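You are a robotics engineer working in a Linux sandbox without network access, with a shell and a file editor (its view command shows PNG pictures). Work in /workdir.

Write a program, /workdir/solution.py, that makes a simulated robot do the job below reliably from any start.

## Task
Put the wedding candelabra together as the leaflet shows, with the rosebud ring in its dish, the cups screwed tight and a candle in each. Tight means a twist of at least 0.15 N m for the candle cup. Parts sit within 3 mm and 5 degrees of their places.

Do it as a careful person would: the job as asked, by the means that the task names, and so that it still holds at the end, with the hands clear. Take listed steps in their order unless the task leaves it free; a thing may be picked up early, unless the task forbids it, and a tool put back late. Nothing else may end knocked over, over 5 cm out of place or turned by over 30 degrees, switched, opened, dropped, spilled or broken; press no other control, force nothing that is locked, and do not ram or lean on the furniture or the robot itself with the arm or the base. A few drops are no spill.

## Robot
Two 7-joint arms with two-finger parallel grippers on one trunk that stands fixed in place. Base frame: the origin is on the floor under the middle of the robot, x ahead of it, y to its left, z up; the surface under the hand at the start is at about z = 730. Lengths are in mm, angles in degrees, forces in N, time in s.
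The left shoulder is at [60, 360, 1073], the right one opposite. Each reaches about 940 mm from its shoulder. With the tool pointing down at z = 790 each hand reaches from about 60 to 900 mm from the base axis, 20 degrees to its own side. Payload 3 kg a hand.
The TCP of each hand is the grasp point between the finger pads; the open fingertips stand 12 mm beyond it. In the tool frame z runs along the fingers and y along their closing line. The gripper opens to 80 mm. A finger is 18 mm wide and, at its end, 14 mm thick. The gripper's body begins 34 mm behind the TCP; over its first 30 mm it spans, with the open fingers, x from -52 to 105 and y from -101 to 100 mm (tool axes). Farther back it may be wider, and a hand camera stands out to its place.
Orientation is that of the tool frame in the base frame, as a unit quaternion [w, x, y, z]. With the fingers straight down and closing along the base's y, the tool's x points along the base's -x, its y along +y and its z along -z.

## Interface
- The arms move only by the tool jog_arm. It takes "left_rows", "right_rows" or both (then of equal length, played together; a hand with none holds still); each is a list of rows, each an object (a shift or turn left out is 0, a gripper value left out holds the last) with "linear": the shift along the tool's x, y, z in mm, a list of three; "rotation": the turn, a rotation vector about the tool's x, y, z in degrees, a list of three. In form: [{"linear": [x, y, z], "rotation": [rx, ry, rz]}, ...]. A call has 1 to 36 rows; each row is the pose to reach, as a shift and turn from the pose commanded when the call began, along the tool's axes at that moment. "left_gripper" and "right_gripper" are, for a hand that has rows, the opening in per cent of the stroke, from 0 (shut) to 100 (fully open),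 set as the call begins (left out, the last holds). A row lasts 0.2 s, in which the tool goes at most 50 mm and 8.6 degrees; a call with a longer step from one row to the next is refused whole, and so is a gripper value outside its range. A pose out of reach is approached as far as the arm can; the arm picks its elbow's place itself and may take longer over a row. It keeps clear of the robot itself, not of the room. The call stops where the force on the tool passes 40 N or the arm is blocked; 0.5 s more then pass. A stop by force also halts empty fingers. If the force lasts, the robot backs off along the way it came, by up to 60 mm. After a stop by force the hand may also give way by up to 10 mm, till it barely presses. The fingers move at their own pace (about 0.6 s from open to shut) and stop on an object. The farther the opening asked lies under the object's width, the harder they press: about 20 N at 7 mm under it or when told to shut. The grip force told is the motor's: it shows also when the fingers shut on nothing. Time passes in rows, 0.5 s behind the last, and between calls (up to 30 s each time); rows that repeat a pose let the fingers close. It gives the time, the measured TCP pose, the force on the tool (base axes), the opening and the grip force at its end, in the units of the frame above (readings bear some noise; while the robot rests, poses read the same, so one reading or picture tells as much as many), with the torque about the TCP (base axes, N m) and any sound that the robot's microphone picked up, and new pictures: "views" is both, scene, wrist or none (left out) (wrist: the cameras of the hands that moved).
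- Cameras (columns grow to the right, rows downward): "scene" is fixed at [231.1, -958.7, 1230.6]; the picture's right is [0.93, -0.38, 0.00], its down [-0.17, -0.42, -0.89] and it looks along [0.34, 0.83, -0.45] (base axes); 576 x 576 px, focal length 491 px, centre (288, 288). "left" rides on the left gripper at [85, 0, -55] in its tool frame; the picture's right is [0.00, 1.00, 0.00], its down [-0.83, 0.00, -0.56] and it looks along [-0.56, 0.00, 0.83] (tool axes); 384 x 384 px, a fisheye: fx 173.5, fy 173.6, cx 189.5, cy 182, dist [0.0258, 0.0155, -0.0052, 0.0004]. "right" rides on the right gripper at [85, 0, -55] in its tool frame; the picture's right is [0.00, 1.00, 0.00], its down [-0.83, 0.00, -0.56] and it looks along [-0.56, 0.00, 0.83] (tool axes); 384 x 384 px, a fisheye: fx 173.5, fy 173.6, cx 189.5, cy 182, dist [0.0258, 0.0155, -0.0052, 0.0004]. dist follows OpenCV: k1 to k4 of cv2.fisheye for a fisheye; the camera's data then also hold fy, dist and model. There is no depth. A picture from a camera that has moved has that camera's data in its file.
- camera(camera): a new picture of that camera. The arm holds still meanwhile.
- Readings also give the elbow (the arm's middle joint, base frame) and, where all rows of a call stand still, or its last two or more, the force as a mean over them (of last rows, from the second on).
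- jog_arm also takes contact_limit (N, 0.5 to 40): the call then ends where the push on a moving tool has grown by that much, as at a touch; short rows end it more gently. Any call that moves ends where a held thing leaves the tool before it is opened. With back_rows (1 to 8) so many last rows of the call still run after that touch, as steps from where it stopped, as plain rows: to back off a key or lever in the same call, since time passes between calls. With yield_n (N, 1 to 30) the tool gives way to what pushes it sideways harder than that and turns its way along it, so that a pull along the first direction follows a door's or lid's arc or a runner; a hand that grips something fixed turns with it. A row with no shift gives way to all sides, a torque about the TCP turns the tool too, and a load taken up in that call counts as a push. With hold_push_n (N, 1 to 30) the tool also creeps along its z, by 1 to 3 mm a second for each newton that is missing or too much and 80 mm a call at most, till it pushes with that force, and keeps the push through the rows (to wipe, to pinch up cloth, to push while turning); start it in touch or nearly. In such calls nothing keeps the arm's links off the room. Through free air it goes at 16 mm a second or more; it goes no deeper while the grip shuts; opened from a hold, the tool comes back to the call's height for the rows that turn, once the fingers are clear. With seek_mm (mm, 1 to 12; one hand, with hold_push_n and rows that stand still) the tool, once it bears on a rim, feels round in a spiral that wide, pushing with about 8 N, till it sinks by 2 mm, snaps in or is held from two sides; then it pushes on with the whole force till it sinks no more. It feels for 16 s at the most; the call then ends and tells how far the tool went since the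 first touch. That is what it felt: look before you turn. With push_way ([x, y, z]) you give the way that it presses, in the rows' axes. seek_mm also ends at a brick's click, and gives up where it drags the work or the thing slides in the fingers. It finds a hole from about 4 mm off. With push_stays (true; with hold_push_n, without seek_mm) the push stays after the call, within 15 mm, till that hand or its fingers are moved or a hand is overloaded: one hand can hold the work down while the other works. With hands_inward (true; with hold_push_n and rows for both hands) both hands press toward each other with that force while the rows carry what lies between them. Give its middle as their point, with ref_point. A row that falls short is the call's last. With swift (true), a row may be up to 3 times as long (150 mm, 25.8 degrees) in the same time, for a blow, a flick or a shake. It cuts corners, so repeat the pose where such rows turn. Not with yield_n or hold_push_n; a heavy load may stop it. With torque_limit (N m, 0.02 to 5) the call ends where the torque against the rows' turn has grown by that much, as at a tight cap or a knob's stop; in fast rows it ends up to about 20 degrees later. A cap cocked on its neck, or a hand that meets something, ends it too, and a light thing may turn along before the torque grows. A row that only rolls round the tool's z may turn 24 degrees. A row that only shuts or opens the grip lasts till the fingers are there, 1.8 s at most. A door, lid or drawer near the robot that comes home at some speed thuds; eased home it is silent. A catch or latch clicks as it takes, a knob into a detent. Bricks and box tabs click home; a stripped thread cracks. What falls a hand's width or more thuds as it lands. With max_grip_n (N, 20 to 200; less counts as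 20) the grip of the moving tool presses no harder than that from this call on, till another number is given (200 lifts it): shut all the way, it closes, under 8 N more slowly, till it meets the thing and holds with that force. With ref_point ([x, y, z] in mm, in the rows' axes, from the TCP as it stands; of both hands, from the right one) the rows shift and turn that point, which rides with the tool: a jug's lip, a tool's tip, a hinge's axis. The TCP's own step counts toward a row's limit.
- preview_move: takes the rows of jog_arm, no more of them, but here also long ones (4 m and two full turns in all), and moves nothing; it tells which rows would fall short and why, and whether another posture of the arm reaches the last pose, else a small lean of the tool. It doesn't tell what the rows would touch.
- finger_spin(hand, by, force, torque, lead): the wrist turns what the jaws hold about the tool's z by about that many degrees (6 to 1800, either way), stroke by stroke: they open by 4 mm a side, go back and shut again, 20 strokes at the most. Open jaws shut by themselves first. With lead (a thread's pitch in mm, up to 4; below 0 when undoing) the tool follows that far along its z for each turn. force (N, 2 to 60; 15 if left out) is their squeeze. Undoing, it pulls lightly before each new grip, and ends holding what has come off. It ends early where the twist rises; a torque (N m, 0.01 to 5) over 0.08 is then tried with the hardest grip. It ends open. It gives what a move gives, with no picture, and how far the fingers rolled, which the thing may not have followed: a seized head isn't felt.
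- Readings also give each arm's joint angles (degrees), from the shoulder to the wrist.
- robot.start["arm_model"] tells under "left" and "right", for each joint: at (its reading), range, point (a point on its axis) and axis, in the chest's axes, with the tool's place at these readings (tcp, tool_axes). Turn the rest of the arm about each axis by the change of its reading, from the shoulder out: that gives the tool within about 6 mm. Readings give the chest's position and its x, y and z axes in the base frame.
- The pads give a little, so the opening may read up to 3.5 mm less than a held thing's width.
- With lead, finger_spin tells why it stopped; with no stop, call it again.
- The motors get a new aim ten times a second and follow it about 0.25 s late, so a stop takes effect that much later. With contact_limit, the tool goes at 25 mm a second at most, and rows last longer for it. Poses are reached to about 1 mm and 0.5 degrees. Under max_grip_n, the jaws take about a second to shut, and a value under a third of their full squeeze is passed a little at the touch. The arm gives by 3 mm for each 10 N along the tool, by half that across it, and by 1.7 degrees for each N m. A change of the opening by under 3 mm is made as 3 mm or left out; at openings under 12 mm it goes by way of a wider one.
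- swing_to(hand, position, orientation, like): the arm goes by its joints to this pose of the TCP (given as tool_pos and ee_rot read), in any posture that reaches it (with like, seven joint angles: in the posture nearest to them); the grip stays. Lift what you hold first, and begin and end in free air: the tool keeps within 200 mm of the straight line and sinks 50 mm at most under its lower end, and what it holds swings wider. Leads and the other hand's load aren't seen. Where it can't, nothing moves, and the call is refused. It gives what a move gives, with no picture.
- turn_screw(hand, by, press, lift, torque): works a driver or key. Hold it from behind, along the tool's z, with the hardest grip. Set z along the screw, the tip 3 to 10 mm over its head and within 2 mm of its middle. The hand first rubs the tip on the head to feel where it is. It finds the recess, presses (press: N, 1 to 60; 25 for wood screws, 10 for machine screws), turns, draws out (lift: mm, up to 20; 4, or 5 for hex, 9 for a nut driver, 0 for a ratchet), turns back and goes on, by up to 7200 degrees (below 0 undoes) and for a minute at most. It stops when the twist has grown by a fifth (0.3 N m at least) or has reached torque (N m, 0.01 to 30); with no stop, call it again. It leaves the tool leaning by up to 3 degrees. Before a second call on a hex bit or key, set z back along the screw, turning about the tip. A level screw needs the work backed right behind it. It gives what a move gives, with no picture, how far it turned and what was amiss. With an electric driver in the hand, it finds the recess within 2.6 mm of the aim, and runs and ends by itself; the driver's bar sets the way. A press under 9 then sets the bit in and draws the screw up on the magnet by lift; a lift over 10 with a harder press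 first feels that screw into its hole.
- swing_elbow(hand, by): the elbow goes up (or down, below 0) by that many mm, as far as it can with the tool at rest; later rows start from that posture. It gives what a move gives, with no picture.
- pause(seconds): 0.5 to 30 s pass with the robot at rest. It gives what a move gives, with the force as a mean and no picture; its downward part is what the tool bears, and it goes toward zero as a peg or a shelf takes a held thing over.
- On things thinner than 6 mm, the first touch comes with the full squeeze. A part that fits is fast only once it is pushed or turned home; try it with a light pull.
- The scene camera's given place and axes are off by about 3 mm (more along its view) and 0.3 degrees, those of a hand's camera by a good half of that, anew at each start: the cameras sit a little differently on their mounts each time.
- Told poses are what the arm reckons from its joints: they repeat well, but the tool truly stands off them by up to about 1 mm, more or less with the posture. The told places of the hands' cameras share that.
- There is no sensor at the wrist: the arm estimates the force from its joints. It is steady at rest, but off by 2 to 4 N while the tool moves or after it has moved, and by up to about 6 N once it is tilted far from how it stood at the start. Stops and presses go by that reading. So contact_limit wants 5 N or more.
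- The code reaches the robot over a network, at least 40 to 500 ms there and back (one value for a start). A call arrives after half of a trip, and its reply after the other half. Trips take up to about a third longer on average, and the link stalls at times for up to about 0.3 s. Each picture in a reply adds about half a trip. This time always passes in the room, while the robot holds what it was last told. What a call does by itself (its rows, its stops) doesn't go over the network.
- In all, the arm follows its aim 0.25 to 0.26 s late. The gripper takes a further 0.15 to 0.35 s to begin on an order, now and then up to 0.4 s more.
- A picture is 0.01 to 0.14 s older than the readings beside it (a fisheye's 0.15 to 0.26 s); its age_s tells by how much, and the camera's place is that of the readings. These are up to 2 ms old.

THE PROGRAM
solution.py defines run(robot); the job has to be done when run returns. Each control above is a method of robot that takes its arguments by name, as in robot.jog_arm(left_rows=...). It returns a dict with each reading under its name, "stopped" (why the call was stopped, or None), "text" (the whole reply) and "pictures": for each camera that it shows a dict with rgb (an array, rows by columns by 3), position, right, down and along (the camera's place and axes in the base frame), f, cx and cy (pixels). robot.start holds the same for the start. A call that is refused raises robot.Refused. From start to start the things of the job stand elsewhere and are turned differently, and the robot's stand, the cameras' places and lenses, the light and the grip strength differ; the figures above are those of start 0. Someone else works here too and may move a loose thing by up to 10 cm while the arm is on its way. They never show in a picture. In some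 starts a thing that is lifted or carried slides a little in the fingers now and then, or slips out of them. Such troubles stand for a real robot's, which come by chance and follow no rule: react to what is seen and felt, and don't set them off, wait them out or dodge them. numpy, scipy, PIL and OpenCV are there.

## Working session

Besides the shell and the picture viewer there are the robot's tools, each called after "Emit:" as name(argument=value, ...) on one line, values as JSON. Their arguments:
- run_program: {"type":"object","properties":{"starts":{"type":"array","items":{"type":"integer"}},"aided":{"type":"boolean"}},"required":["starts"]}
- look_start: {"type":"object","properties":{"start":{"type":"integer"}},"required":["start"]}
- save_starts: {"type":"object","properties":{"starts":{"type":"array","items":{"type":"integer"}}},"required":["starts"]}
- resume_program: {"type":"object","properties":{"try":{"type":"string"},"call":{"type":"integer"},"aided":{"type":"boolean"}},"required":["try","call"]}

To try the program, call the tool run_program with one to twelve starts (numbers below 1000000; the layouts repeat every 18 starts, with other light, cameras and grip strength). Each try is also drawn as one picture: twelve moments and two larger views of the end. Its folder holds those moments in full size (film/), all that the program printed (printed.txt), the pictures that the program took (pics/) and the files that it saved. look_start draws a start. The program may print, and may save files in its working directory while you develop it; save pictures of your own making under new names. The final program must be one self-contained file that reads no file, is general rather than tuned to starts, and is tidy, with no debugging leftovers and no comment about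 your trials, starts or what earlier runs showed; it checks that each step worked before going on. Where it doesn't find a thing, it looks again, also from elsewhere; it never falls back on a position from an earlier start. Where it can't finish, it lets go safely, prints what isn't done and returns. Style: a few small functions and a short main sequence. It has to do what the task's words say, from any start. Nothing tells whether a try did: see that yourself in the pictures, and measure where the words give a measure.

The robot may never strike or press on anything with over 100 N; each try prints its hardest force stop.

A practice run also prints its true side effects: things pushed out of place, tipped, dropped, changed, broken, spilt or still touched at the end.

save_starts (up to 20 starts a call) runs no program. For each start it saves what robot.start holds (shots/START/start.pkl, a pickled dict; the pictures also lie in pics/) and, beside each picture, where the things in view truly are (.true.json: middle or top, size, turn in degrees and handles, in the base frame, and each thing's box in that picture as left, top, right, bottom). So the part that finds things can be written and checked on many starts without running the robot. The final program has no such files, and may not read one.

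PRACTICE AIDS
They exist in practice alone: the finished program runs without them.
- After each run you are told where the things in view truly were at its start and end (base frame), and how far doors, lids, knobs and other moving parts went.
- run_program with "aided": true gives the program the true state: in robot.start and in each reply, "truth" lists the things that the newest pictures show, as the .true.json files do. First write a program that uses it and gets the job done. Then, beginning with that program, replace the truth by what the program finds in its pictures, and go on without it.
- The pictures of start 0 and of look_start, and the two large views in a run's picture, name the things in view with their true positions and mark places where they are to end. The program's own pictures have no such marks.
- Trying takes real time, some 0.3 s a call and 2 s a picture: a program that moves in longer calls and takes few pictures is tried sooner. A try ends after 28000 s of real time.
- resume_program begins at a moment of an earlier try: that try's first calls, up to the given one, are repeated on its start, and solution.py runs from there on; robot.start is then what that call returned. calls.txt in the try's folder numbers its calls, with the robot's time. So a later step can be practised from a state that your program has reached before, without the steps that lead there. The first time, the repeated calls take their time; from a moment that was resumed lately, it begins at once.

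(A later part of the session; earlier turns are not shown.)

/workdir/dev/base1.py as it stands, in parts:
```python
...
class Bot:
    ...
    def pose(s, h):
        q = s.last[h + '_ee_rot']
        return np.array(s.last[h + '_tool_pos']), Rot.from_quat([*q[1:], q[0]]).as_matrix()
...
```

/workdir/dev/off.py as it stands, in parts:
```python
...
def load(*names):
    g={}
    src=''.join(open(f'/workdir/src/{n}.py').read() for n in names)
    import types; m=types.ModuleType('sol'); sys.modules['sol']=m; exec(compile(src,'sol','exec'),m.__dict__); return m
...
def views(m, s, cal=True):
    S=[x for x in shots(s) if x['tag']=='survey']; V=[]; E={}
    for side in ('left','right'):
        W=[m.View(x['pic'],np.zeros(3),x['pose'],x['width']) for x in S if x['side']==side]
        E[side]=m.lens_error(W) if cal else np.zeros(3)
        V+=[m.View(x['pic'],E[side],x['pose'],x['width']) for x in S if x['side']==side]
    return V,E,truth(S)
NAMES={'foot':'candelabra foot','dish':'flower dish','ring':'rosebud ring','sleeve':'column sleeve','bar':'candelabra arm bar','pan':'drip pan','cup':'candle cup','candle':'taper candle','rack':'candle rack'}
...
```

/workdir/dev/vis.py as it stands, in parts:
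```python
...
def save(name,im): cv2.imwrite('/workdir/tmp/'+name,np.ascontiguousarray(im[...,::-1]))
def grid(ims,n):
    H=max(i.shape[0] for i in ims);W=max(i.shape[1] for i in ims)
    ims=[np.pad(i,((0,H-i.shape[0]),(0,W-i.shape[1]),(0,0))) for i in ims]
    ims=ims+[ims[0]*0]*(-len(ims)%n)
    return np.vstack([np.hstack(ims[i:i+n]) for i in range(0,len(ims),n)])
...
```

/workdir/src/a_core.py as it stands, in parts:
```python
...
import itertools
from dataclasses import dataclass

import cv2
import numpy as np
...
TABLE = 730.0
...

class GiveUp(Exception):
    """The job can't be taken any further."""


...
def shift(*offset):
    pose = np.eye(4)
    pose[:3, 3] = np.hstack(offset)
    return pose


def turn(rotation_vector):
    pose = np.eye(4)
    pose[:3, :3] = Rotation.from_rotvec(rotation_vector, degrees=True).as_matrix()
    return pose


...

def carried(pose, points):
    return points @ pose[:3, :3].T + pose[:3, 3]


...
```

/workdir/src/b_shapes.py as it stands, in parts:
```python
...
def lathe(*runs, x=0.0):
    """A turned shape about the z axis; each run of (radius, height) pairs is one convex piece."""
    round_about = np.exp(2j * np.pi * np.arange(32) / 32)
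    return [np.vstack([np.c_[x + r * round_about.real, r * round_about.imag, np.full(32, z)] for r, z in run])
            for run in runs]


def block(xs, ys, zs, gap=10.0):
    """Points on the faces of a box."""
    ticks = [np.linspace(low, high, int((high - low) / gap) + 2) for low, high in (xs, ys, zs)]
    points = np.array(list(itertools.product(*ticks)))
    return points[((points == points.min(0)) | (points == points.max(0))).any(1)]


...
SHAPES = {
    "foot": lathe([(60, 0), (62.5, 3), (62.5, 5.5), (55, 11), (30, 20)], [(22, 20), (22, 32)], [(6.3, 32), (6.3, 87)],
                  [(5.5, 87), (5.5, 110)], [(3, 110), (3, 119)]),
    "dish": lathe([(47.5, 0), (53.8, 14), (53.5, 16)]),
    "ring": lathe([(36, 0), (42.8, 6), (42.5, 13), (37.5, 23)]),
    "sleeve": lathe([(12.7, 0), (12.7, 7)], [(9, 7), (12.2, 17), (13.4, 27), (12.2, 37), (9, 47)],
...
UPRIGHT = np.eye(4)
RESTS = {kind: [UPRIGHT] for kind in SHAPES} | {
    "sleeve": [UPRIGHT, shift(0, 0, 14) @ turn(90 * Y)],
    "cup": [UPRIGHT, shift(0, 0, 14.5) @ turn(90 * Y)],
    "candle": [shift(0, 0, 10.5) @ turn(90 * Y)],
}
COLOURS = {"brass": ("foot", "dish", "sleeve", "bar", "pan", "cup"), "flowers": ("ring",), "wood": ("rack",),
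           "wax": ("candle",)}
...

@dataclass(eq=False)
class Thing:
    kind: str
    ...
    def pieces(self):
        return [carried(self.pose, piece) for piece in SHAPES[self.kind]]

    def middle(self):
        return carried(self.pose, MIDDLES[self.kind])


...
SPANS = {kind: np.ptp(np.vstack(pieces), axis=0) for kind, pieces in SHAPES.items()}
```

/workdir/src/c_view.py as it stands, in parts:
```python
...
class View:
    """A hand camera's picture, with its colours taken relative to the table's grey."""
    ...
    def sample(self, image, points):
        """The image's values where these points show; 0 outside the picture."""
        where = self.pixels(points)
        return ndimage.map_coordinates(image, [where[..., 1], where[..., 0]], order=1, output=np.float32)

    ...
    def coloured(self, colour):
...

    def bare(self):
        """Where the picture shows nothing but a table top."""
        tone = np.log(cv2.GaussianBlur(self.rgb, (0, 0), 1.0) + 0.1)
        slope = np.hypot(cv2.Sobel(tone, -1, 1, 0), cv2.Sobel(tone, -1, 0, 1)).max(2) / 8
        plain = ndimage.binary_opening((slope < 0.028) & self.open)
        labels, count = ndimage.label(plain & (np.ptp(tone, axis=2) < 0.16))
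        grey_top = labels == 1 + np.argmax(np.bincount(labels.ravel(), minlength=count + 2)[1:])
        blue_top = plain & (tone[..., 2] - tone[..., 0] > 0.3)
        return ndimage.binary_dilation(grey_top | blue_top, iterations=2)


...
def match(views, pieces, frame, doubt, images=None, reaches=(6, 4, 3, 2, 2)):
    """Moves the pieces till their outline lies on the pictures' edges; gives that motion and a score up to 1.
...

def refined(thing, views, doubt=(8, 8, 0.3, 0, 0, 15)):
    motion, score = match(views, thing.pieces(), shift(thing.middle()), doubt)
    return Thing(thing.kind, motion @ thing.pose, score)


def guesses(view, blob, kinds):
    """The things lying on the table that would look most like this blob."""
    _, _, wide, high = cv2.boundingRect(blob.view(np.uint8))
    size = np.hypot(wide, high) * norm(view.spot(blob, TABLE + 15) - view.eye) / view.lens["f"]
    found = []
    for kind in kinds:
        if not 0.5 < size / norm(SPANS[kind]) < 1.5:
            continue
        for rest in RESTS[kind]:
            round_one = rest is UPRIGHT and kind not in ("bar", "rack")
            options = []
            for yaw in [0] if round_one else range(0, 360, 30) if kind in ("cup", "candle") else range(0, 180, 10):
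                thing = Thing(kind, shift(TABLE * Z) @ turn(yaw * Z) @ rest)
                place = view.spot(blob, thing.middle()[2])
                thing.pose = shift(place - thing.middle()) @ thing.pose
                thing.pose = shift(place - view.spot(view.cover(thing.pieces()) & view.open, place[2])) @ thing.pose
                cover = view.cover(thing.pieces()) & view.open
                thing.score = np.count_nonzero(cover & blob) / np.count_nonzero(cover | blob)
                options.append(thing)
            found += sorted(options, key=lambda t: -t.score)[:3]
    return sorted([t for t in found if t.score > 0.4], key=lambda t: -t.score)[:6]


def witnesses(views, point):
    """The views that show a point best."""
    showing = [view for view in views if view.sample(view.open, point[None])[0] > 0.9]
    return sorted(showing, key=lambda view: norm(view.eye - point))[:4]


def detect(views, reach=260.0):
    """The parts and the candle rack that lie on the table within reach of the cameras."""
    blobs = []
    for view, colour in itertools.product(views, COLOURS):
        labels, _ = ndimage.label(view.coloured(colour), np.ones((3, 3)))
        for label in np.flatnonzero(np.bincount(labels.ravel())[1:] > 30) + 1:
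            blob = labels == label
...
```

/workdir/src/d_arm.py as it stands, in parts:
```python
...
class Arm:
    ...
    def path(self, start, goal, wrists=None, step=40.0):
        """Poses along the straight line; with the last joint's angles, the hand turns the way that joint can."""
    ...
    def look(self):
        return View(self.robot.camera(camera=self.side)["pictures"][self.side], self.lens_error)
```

View /workdir/tmp/a.png

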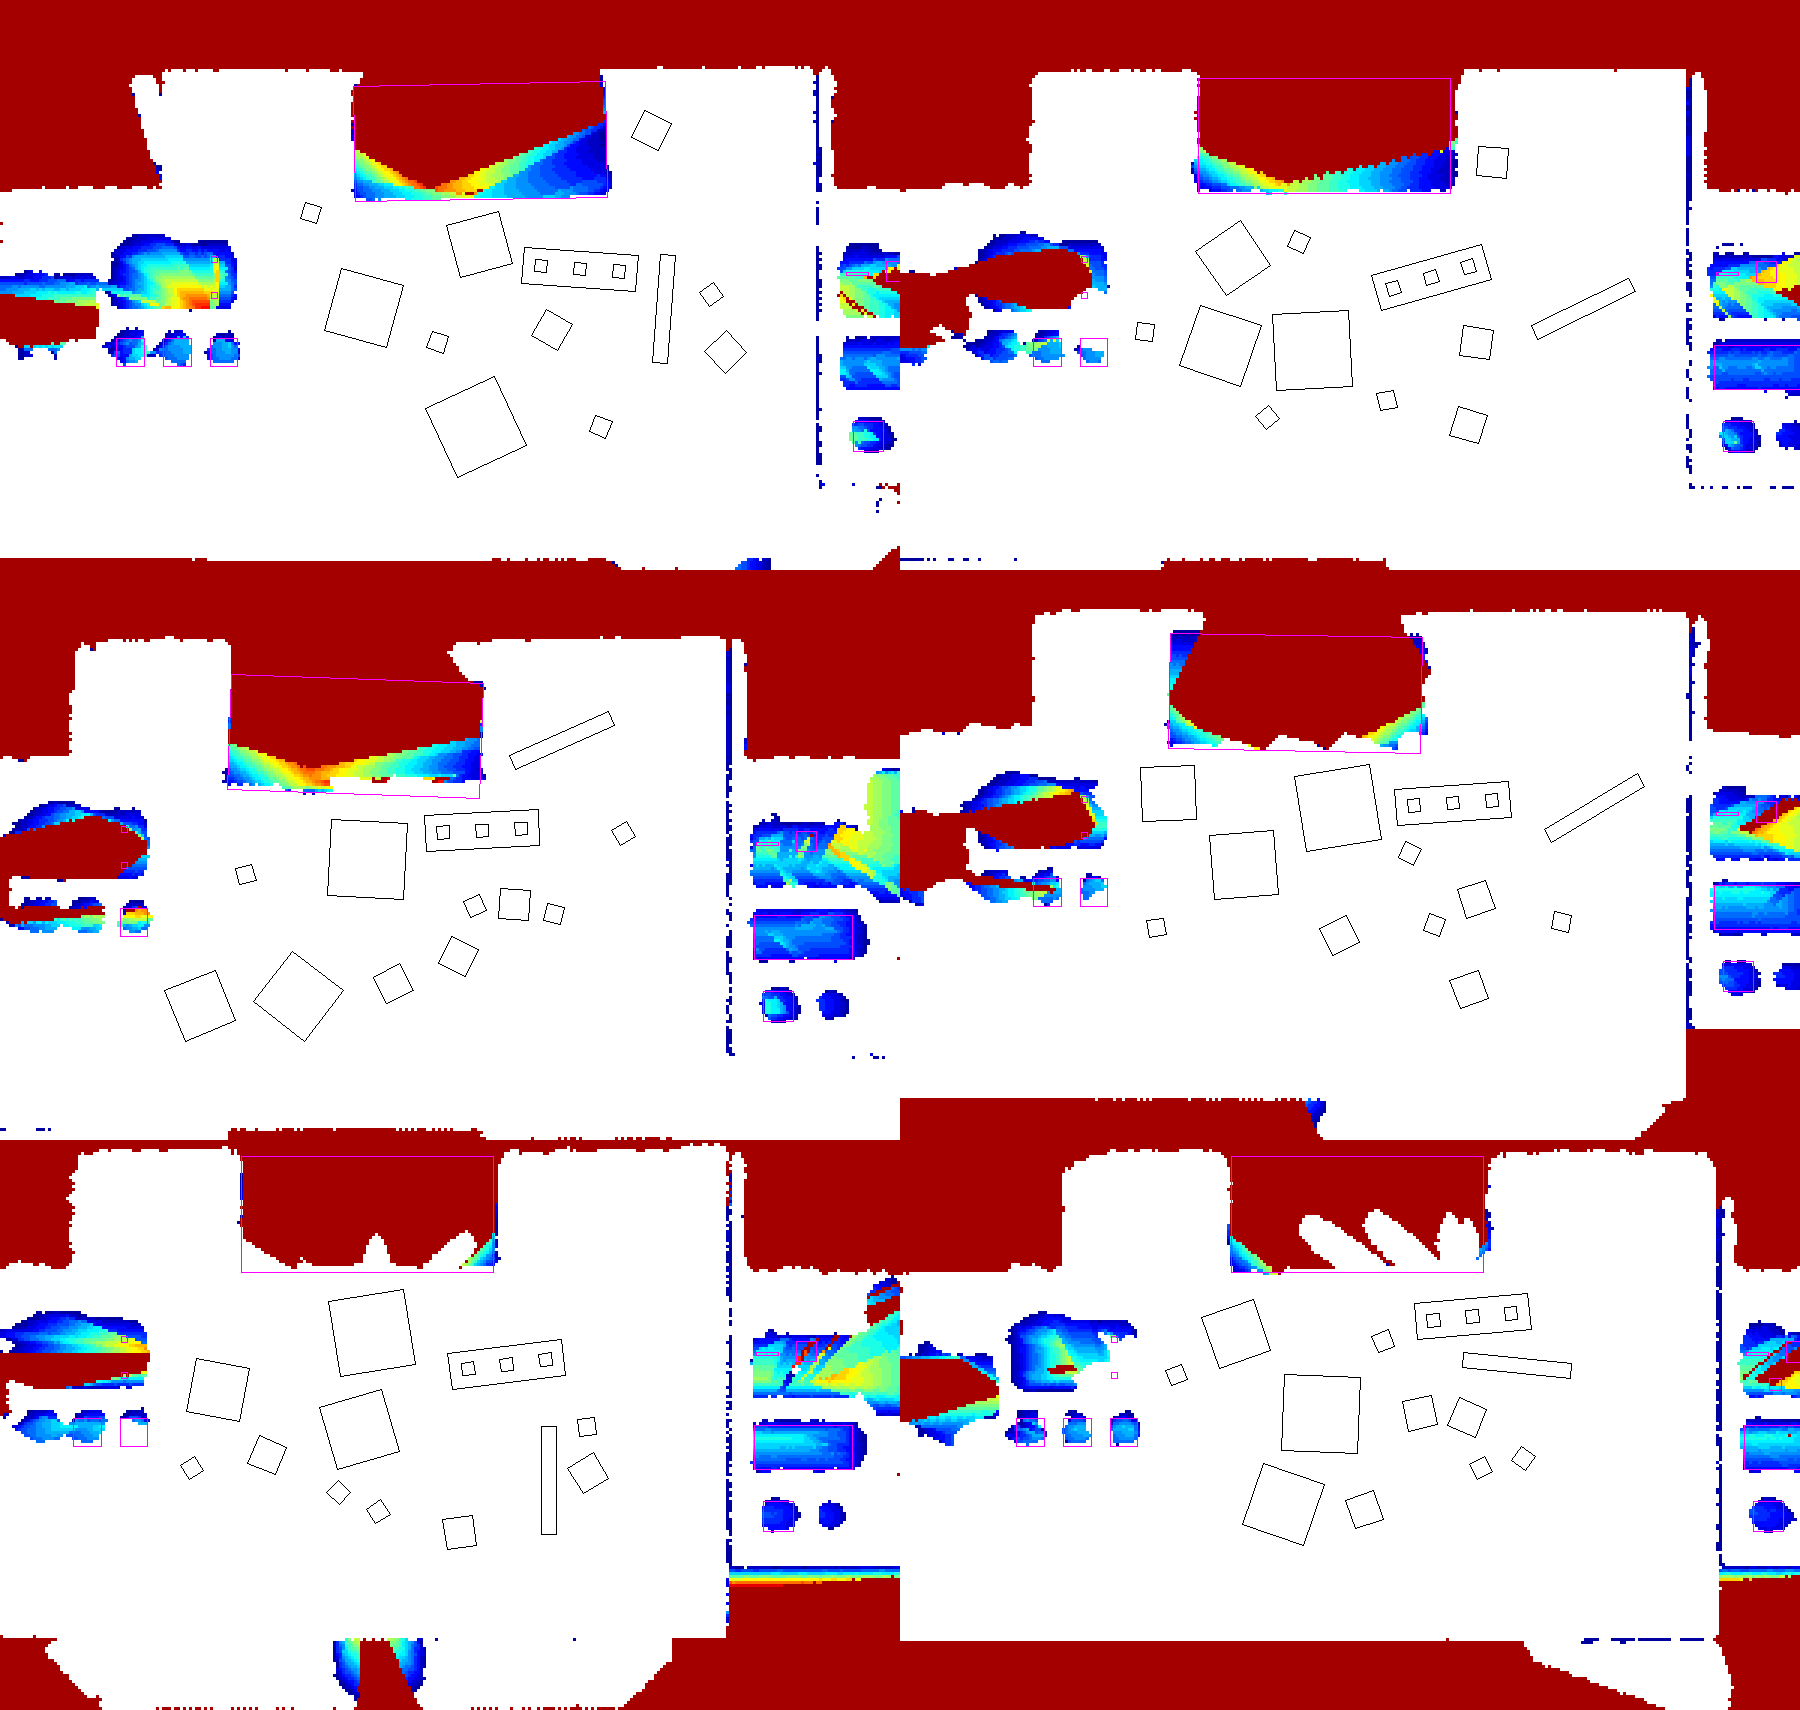

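```bash
cd /workdir; python3 - <<'E'
p='src/a_core.py'; s=open(p).read()
s=s.replace('''class GiveUp(Exception):
    """The job can't be taken any further."""
''','''class Mishap(Exception):
    """A step didn't work; it may be tried again."""
''')
s=s.replace('from dataclasses import dataclass\n','from dataclasses import dataclass\nfrom functools import cached_property\n')
s=s.replace('''def carried(pose''','''def raised(pose, by):
    return shift(by * Z) @ pose


def carried(pose''')
open(p,'w').write(s)

p='src/b_shapes.py'; s=open(p).read()
s=s.replace('''"cup": [UPRIGHT, shift(0, 0, 14.5) @ turn(90 * Y)],''','''"cup": [UPRIGHT, shift(0, 0, 14.3) @ turn(90 * Y), shift(0, 0, 36) @ turn(180 * Y)],''')
s=s.replace('''COLOURS = {''','''COUNTS = {kind: 3 if kind in ("pan", "cup", "candle") else 1 for kind in SHAPES}
COLOURS = {''')
s=s.replace('''@dataclass(eq=False)
class Thing:''','''HAND = np.vstack([block((-20, 20), (-100, 100), (-100, -34)), block((-52, -30), (-16, 16), (-75, -44)),
                  block((75, 107), (-15, 15), (-80, -50)), block((25, 85), (-12, 12), (-100, -80)),
                  block((-25, 25), (30, 90), (-150, -110)),
                  *lathe([(46 if z > -150 else 55, z) for z in range(-260, -100, 15)])])


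@dataclass(eq=False)
class Thing:''')
open(p,'w').write(s)

p='src/c_view.py'; s=open(p).read()
s=s.replace('''    def bare(self):
        """Where''','''    @cached_property
    def bare(self):
        """Where''')
a=s.index('def refined(')
s=s[:a]+'''def refined(thing, views, doubt=(8, 8, 0.3, 0, 0, 15)):
    motion, score = match(views, thing.pieces(), shift(thing.middle()), doubt)
    return Thing(thing.kind, motion @ thing.pose, score)


def guesses(view, blob, kinds):
    """The things lying on the table that would look most like this blob."""
    _, _, wide, high = cv2.boundingRect(blob.view(np.uint8))
    size = np.hypot(wide, high) * norm(view.spot(blob, TABLE + 15) - view.eye) / view.lens["f"]
    found = []
    for kind in kinds:
        if not 0.5 < size / norm(SPANS[kind]) < 1.5:
            continue
        for rest in RESTS[kind]:
            yaws = range(0, 180, 10) if kind in ("bar", "rack") else [0] if abs(rest[2, 2]) > 0.5 else range(0, 360, 30)
            options = []
            for yaw in yaws:
                thing = Thing(kind, shift(TABLE * Z) @ turn(yaw * Z) @ rest)
                place = view.spot(blob, thing.middle()[2])
                thing.pose = shift(place - thing.middle()) @ thing.pose
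                thing.pose = shift(place - view.spot(view.cover(thing.pieces()) & view.open, place[2])) @ thing.pose
                cover = view.cover(thing.pieces()) & view.open
                thing.score = np.count_nonzero(cover & blob) / np.count_nonzero(cover | blob)
                options.append(thing)
            found += sorted(options, key=lambda t: -t.score)[:3]
    return sorted([t for t in found if t.score > 0.4], key=lambda t: -t.score)[:6]


def witnesses(views, point):
    """The views that show a point best."""
    showing = [view for view in views if view.sample(view.open, point[None])[0] > 0.9]
    return sorted(showing, key=lambda view: norm(view.eye - point))[:4]


def blobs(views, kinds, reach=260.0):
    """The patches that have the colour of one of these kinds and lie on the grey table, the nearest first."""
    found = []
    for view, colour in itertools.product(views, COLOURS):
        suspects = [kind for kind in COLOURS[colour] if kind in kinds]
        if not suspects:
            continue
        labels, _ = ndimage.label(view.coloured(colour), np.ones((3, 3)))
        bluish = view.rgb[..., 2] > 1.3 * view.rgb[..., 0]
        for label in np.flatnonzero(np.bincount(labels.ravel())[1:] > 30) + 1:
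            blob = ndimage.binary_fill_holes(labels == label)
            spot = view.spot(blob, TABLE + 15)
            around = ndimage.binary_dilation(blob, iterations=6) & ~blob
            if norm((spot - view.eye)[:2]) < reach and bluish[around].mean() < 0.1:
                found.append((norm(spot - view.eye), view, blob, suspects))
    return [entry[1:] for entry in sorted(found, key=lambda entry: entry[0])]


def detect(views, kinds, known):
    """Things of these kinds that lie on the table and aren't known yet, the surest first."""
    found = []
    for view, blob, suspects in blobs(views, kinds):
        settled = known + [t for t in found if t.score > 0.8]
        rest = blob & ~ndimage.binary_dilation(view.cover([p for t in settled for p in t.pieces()]), iterations=3)
        if np.count_nonzero(rest) < max(30, 0.08 * np.count_nonzero(blob)):
            continue
        fits = [refined(t, witnesses(views, t.middle()) or [view]) for t in guesses(view, rest, suspects)]
        found += sorted(fits, key=lambda t: t.score)[-1:]
    return sorted([t for t in found if t.score > (0.65 if t.kind == "rack" else 0.55)], key=lambda t: -t.score)


def share(thing, view, mask):
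    """Which share of the thing's place in the picture the mask covers."""
    place = view.cover(thing.pieces()) & view.open
    return np.count_nonzero(mask & place) / (np.count_nonzero(place) + 1)
'''
open(p,'w').write(s)
p='src/d_arm.py'; s=open(p).read()
s=s.replace('''        return View(self.robot.camera(camera=self.side)["pictures"][self.side], self.lens_error)
''','''        picture = self.robot.camera(camera=self.side)["pictures"][self.side]
        return View(picture, self.lens_error, self.pose, self.width)
''')
open(p,'w').write(s)
E
cat > tmp/t8.py <<'E'
import sys; sys.path.insert(0,'dev')
from off import *
m=load('a_core','b_shapes','c_view')
out={**pickle.load(open('tmp/d0.pkl','rb')),**pickle.load(open('tmp/d1.pkl','rb'))}
for s in range(18):
    V,E,T=views(m,s)
    rack=[m.Thing(k,p) for k,p,sc,t in out[s] if k=='rack'][0]; row=[]
    for x in (-65,0,65,32,-32):
        c=m.Thing('candle',rack.pose@m.shift(x,0,8)); W=m.witnesses(V,c.middle())
        row.append('%.2f/%.2f'%(np.mean([m.share(c,v,v.coloured('wax')) for v in W]), m.refined(c,W,(1.5,1.5,.3,0,0,0)).score))
    print(s,E['left'],E['right'],row)
E
python3 tmp/t8.py
```

```text
0 [-0.41  0.57  2.57] [-0.41  0.87  1.03] ['0.62/0.31', '0.59/0.34', '0.61/0.37', '0.06/0.21', '0.18/0.12']
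1 [ 0.05 -2.7   1.04] [ 0.4   2.08 -0.07] ['0.65/0.32', '0.63/0.16', '0.69/0.26', '0.16/0.04', '0.16/0.06']
2 [1.86 0.57 1.23] [-0.24 -1.13  2.11] ['0.58/0.45', '0.58/0.32', '0.64/0.37', '0.08/0.10', '0.09/0.19']
3 [2.27 1.47 0.94] [-0.56  1.01 -0.23] ['0.62/0.41', '0.62/0.21', '0.68/0.24', '0.30/0.04', '0.13/0.11']
4 [ 1.88  0.07 -3.87] [ 3.29  1.24 -4.3 ] ['0.63/0.44', '0.57/0.20', '0.63/0.24', '0.25/0.14', '0.12/0.14']
5 [-1.18 -1.27  1.5 ] [ 3.75  1.88 -0.37] ['0.57/0.26', '0.61/0.18', '0.70/0.24', '0.34/0.08', '0.31/0.05']
6 [-1.84 -0.88  2.66] [-1.39 -0.69  1.85] ['0.68/0.32', '0.67/0.15', '0.58/0.18', '0.39/0.09', '0.38/0.03']
7 [ 1.29 -0.56 -0.11] [ 1.31 -0.35 -1.18] ['0.59/0.31', '0.57/0.19', '0.66/0.21', '0.13/0.16', '0.11/0.04']
8 [-1.09 -0.19  2.54] [-0.53 -0.93  0.36] ['0.66/0.30', '0.64/0.29', '0.63/0.35', '0.14/0.05', '0.12/0.02']
9 [ 0.59 -0.32 -1.18] [ 2.54 -0.67 -1.69] ['0.59/0.27', '0.59/0.17', '0.64/0.21', '0.27/0.12', '0.09/0.09']
10 [ 1.91 -0.55 -1.57] [-2.22  0.61  2.69] ['0.64/0.40', '0.56/0.23', '0.62/0.34', '0.11/0.10', '0.22/0.20']
11 [ 1.4   0.2  -3.02] [ 0.55 -0.73 -1.94] ['0.63/0.42', '0.61/0.32', '0.60/0.37', '0.09/0.12', '0.09/0.11']
12 [ 0.79  0.39 -0.46] [0.66 0.26 1.98] ['0.56/0.40', '0.57/0.24', '0.70/0.26', '0.40/0.07', '0.18/0.02']
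13 [-0.21  0.13  2.13] [-1.31  1.3   1.1 ] ['0.63/0.32', '0.68/0.26', '0.66/0.24', '0.34/0.07', '0.13/0.03']
14 [-0.33 -0.46  1.14] [ 2.03  0.34 -1.85] ['0.58/0.31', '0.68/0.14', '0.65/0.22', '0.35/0.06', '0.19/0.03']
15 [ 0.96  0.46 -1.38] [-0.67  2.12 -0.16] ['0.63/0.41', '0.63/0.27', '0.68/0.38', '0.23/0.12', '0.27/0.04']
16 [-1.87 -1.6   0.98] [1.45 0.91 0.26] ['0.68/0.48', '0.62/0.23', '0.66/0.18', '0.22/0.14', '0.26/0.07']
17 [-0.45  1.55  0.96] [-1.96  0.34 -0.05] ['0.63/0.26', '0.62/0.28', '0.62/0.22', '0.12/0.08', '0.15/0.14']
```

```bash
cd /workdir; cat > src/e_table.py <<'E'

# ---------------------------------------------------------------- the table

CELL, CORNER, GRID = 2.5, np.array([340.0, -850.0]), (336, 640)
MARGINS = (2, 6, 12, 20)


def widened(heights, by):
    return cv2.dilate(heights, cv2.getStructuringElement(cv2.MORPH_ELLIPSE, (2 * round(by / CELL) + 1,) * 2))


def stamped(pieces):
    """How high these pieces stand over each cell of the grid."""
    heights = np.zeros(GRID, np.float32)
    for piece in sorted(pieces, key=lambda p: p[:, 2].max()):
        corners = np.int32(16 * (piece[:, :2] - CORNER) / CELL)[:, ::-1].copy()
        cv2.fillConvexPoly(heights, cv2.convexHull(corners), piece[:, 2].max(), shift=4)
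    return heights


def carved(views):
    """How high anything may stand over each cell: up to where some picture sees past it to a table top."""
    level = np.moveaxis(np.indices(GRID)[:, ::2, ::2], 0, 2) * CELL + CORNER
    spots, hidden = np.insert(level, 2, TABLE, axis=2), np.ones(level.shape[:2], bool)
    while hidden.any() and spots[..., 2].max() < TABLE + 280:
        hidden[hidden] = np.all([view.sample(view.bare, spots[hidden]) < 0.5 for view in views], axis=0)
        spots[hidden, 2] += 10
    return np.float32(spots[..., 2] * (spots[..., 2] > TABLE + 10)).repeat(2, 0).repeat(2, 1)


class Skyline:
    """Tells how far points stay from all that stands on the table."""

    def __init__(self, heights):
        self.layers = [np.pad(widened(heights, margin), 1) + margin for margin in MARGINS]

    def room(self, points):
        cells = tuple(np.int32(np.clip((points[:, :2] - CORNER) / CELL + 1.5, 0, np.add(GRID, 1))).T)
        room = 0
        for margin, layer in zip(MARGINS, self.layers):
            if np.any(points[:, 2] < np.maximum(layer[cells], TABLE + 1)):
                break
            room = margin
        return room


class Table:
    """What is known of the loose parts, of the candelabra and of whatever else stands about."""

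    def __init__(self):
        self.loose, self.mounted, self.others = [], [], np.zeros(GRID, np.float32)

    def things(self, kind=None):
        return [thing for thing in self.loose + self.mounted if kind in (None, thing.kind)]

    def skyline(self, without=None, seat=None):
        """All but one thing, and but the column that a part goes over on its way to this seat."""
        pieces = [piece for thing in self.things() if thing is not without for piece in thing.pieces()]
        if seat is not None:
            pieces = [piece for piece in pieces if norm(piece[:, :2] - seat[:2, 3], axis=1).max() > 19]
        return Skyline(np.maximum(self.others, stamped(pieces)))

    def map_others(self, views):
        parts = widened(stamped([piece for thing in self.things() for piece in thing.pieces()]), 22)
        self.others = np.where(parts > 0, np.float32(0), carved(views))

    def review(self, views, held=None):
        """Follows the loose things that these views show, forgets those that are gone and adds those that are new."""
        for thing in list(self.loose):
            near = [view for view in witnesses(views, thing.middle()) if norm((view.eye - thing.middle())[:2]) < 230]
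            if near and not self.in_rack(thing):
                fit = refined(thing, near)
                if fit.score > 0.55:
                    thing.pose = fit.pose
                elif share(thing, near[0], near[0].bare) > 0.45:
                    self.loose.remove(thing)
        racks = self.things("rack")
        self.loose = [thing for thing in self.loose if racks or not self.in_rack(thing)]
        self.add(views, [kind for kind in SHAPES if kind != "candle"], held)
        if self.things("rack") and not racks:
            self.add_candles(views)
        self.add(views, ["candle"], held)

    def lacks(self, kind, held=None):
        return len(self.things(kind)) + (held is not None and held.kind == kind) < COUNTS[kind]

    def add(self, views, kinds, held):
        for thing in detect(views, [kind for kind in kinds if self.lacks(kind, held)], self.things()):
            gaps = [norm(thing.middle() - other.middle()) / (SPANS[thing.kind][1] + SPANS[other.kind][1])
                    for other in self.things()]
            if self.lacks(thing.kind, held) and min(gaps, default=1) > 0.4:
                self.loose.append(thing)

    def add_candles(self, views):
        for hole in (-65, 0, 65):
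            candle = Thing("candle", self.things("rack")[0].pose @ shift(hole, 0, 8))
            shares = [share(candle, view, view.coloured("wax")) for view in witnesses(views, candle.middle())]
            if self.lacks("candle") and (not shares or np.mean(shares) > 0.4):
                self.loose.append(candle)

    @staticmethod
    def in_rack(thing):
        return thing.kind == "candle" and thing.pose[2, 2] > 0.9
E
cat > tmp/t9.py <<'E'
import sys; sys.path.insert(0,'dev')
from off import *
m=load('a_core','b_shapes','c_view','d_arm','e_table')
out={}
for s in map(int,sys.argv[2:]):
    t0=time.time(); V,E,T=views(m,s); tb=m.Table(); tb.review(V); t1=time.time(); tb.map_others(V)
    used=set(); extra=[]; res=[]
    for d in tb.loose:
        c=d.middle(); near=[i for i,t in enumerate(T) if t['name']==NAMES[d.kind] and np.hypot(*(c-t['centre'])[:2])<12]
        if near and (d.kind!='cup' or abs(d.pose[2,2])<.1): used.add(near[0]); res.append((d.kind,d.pose,d.score,T[near[0]]))
        else: extra.append((d.kind,c.round(),round(d.score,2)))
    miss=[(t['name'],t['centre']) for i,t in enumerate(T) if i not in used and t['name'] in NAMES.values()]
    print(s,len(tb.loose),'%.0f+%.0fs'%(t1-t0,time.time()-t1),'extra',extra,'miss',miss,flush=True)
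    out[s]=res; np.save('tmp/others%d.npy'%s,tb.others)
pickle.dump(out,open(sys.argv[1],'wb'))
E
export OMP_NUM_THREADS=1 OPENBLAS_NUM_THREADS=1; python3 tmp/t9.py tmp/d0.pkl 0 1 2 3 4 5 6 7 8 > tmp/o0.txt & python3 tmp/t9.py tmp/d1.pkl 9 10 11 12 13 14 15 16 17 > tmp/o1.txt; wait; cat tmp/o0.txt tmp/o1.txt; python3 tmp/t3.py
cat > tmp/t10.py <<'E'
import sys; sys.path.insert(0,'dev')
from off import *
m=load('a_core','b_shapes','c_view','d_arm','e_table')
out={**pickle.load(open('tmp/d0.pkl','rb')),**pickle.load(open('tmp/d1.pkl','rb'))}
ims=[]
for s in range(18):
    H=np.load('tmp/others%d.npy'%s); P=m.stamped([q for k,p,sc,t in out[s] for q in m.Thing(k,p).pieces()])
    im=cv2.applyColorMap(np.uint8(np.clip((H-730)*.9,0,255)),cv2.COLORMAP_JET)[...,::-1].copy(); im[H==0]=255; im[P>0]=np.uint8(200-(P[P>0]-730)*1.5)[:,None]
    im=im[::-1,::-1].copy(); cv2.putText(im,str(s),(5,25),0,1,(255,255,255),2); ims.append(im)
save('a.png',grid(ims,3))
E
python3 tmp/t10.py
```

```text
0 15 4+1s extra [] miss []
1 15 4+1s extra [] miss []
2 15 4+1s extra [] miss []
3 15 4+1s extra [] miss []
4 15 4+1s extra [] miss []
5 15 3+1s extra [] miss []
6 15 4+1s extra [] miss []
7 15 5+1s extra [] miss []
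8 15 4+1s extra [] miss []
9 15 4+1s extra [] miss []
10 15 4+1s extra [] miss []
11 15 4+1s extra [] miss []
12 15 4+1s extra [] miss []
13 15 4+1s extra [] miss []
14 15 4+1s extra [] miss []
15 15 4+1s extra [] miss []
16 15 4+1s extra [] miss []
17 15 5+1s extra [] miss []
foot 18 mean [ 0.59 -0.1   0.92] sd [0.79 0.69 0.05] maxerr [2.01 1.24] minscore 0.82
dish 18 mean [-0.46 -0.02  0.93] sd [0.97 0.72 0.04] maxerr [2.41 1.68] minscore 0.83
ring 18 mean [-0.02 -0.09  0.78] sd [0.92 0.82 0.04] maxerr [2.44 1.58] minscore 0.67
sleeve 18 mean [ 0.06 -0.05  0.97] sd [0.77 0.72 0.03] maxerr [1.62 1.57] minscore 0.90
bar 18 mean [-0.14  0.05  0.88] sd [1.06 0.78 0.06] maxerr [2.56 1.39] minscore 0.69
pan 54 mean [-0.59  0.08  0.9 ] sd [1.04 0.79 0.07] maxerr [3.03 2.84] minscore 0.68
cup 54 mean [0.15 0.   0.9 ] sd [1.03 0.8  0.05] maxerr [2.38 2.13] minscore 0.76
candle 54 mean [0.03 0.24 0.  ] sd [1.32 0.77 0.  ] maxerr [3.04 1.89] minscore 0.00
rack 18 mean [0.1  0.26 0.89] sd [1.28 0.78 0.06] maxerr [2.67 1.89] minscore 0.77
```

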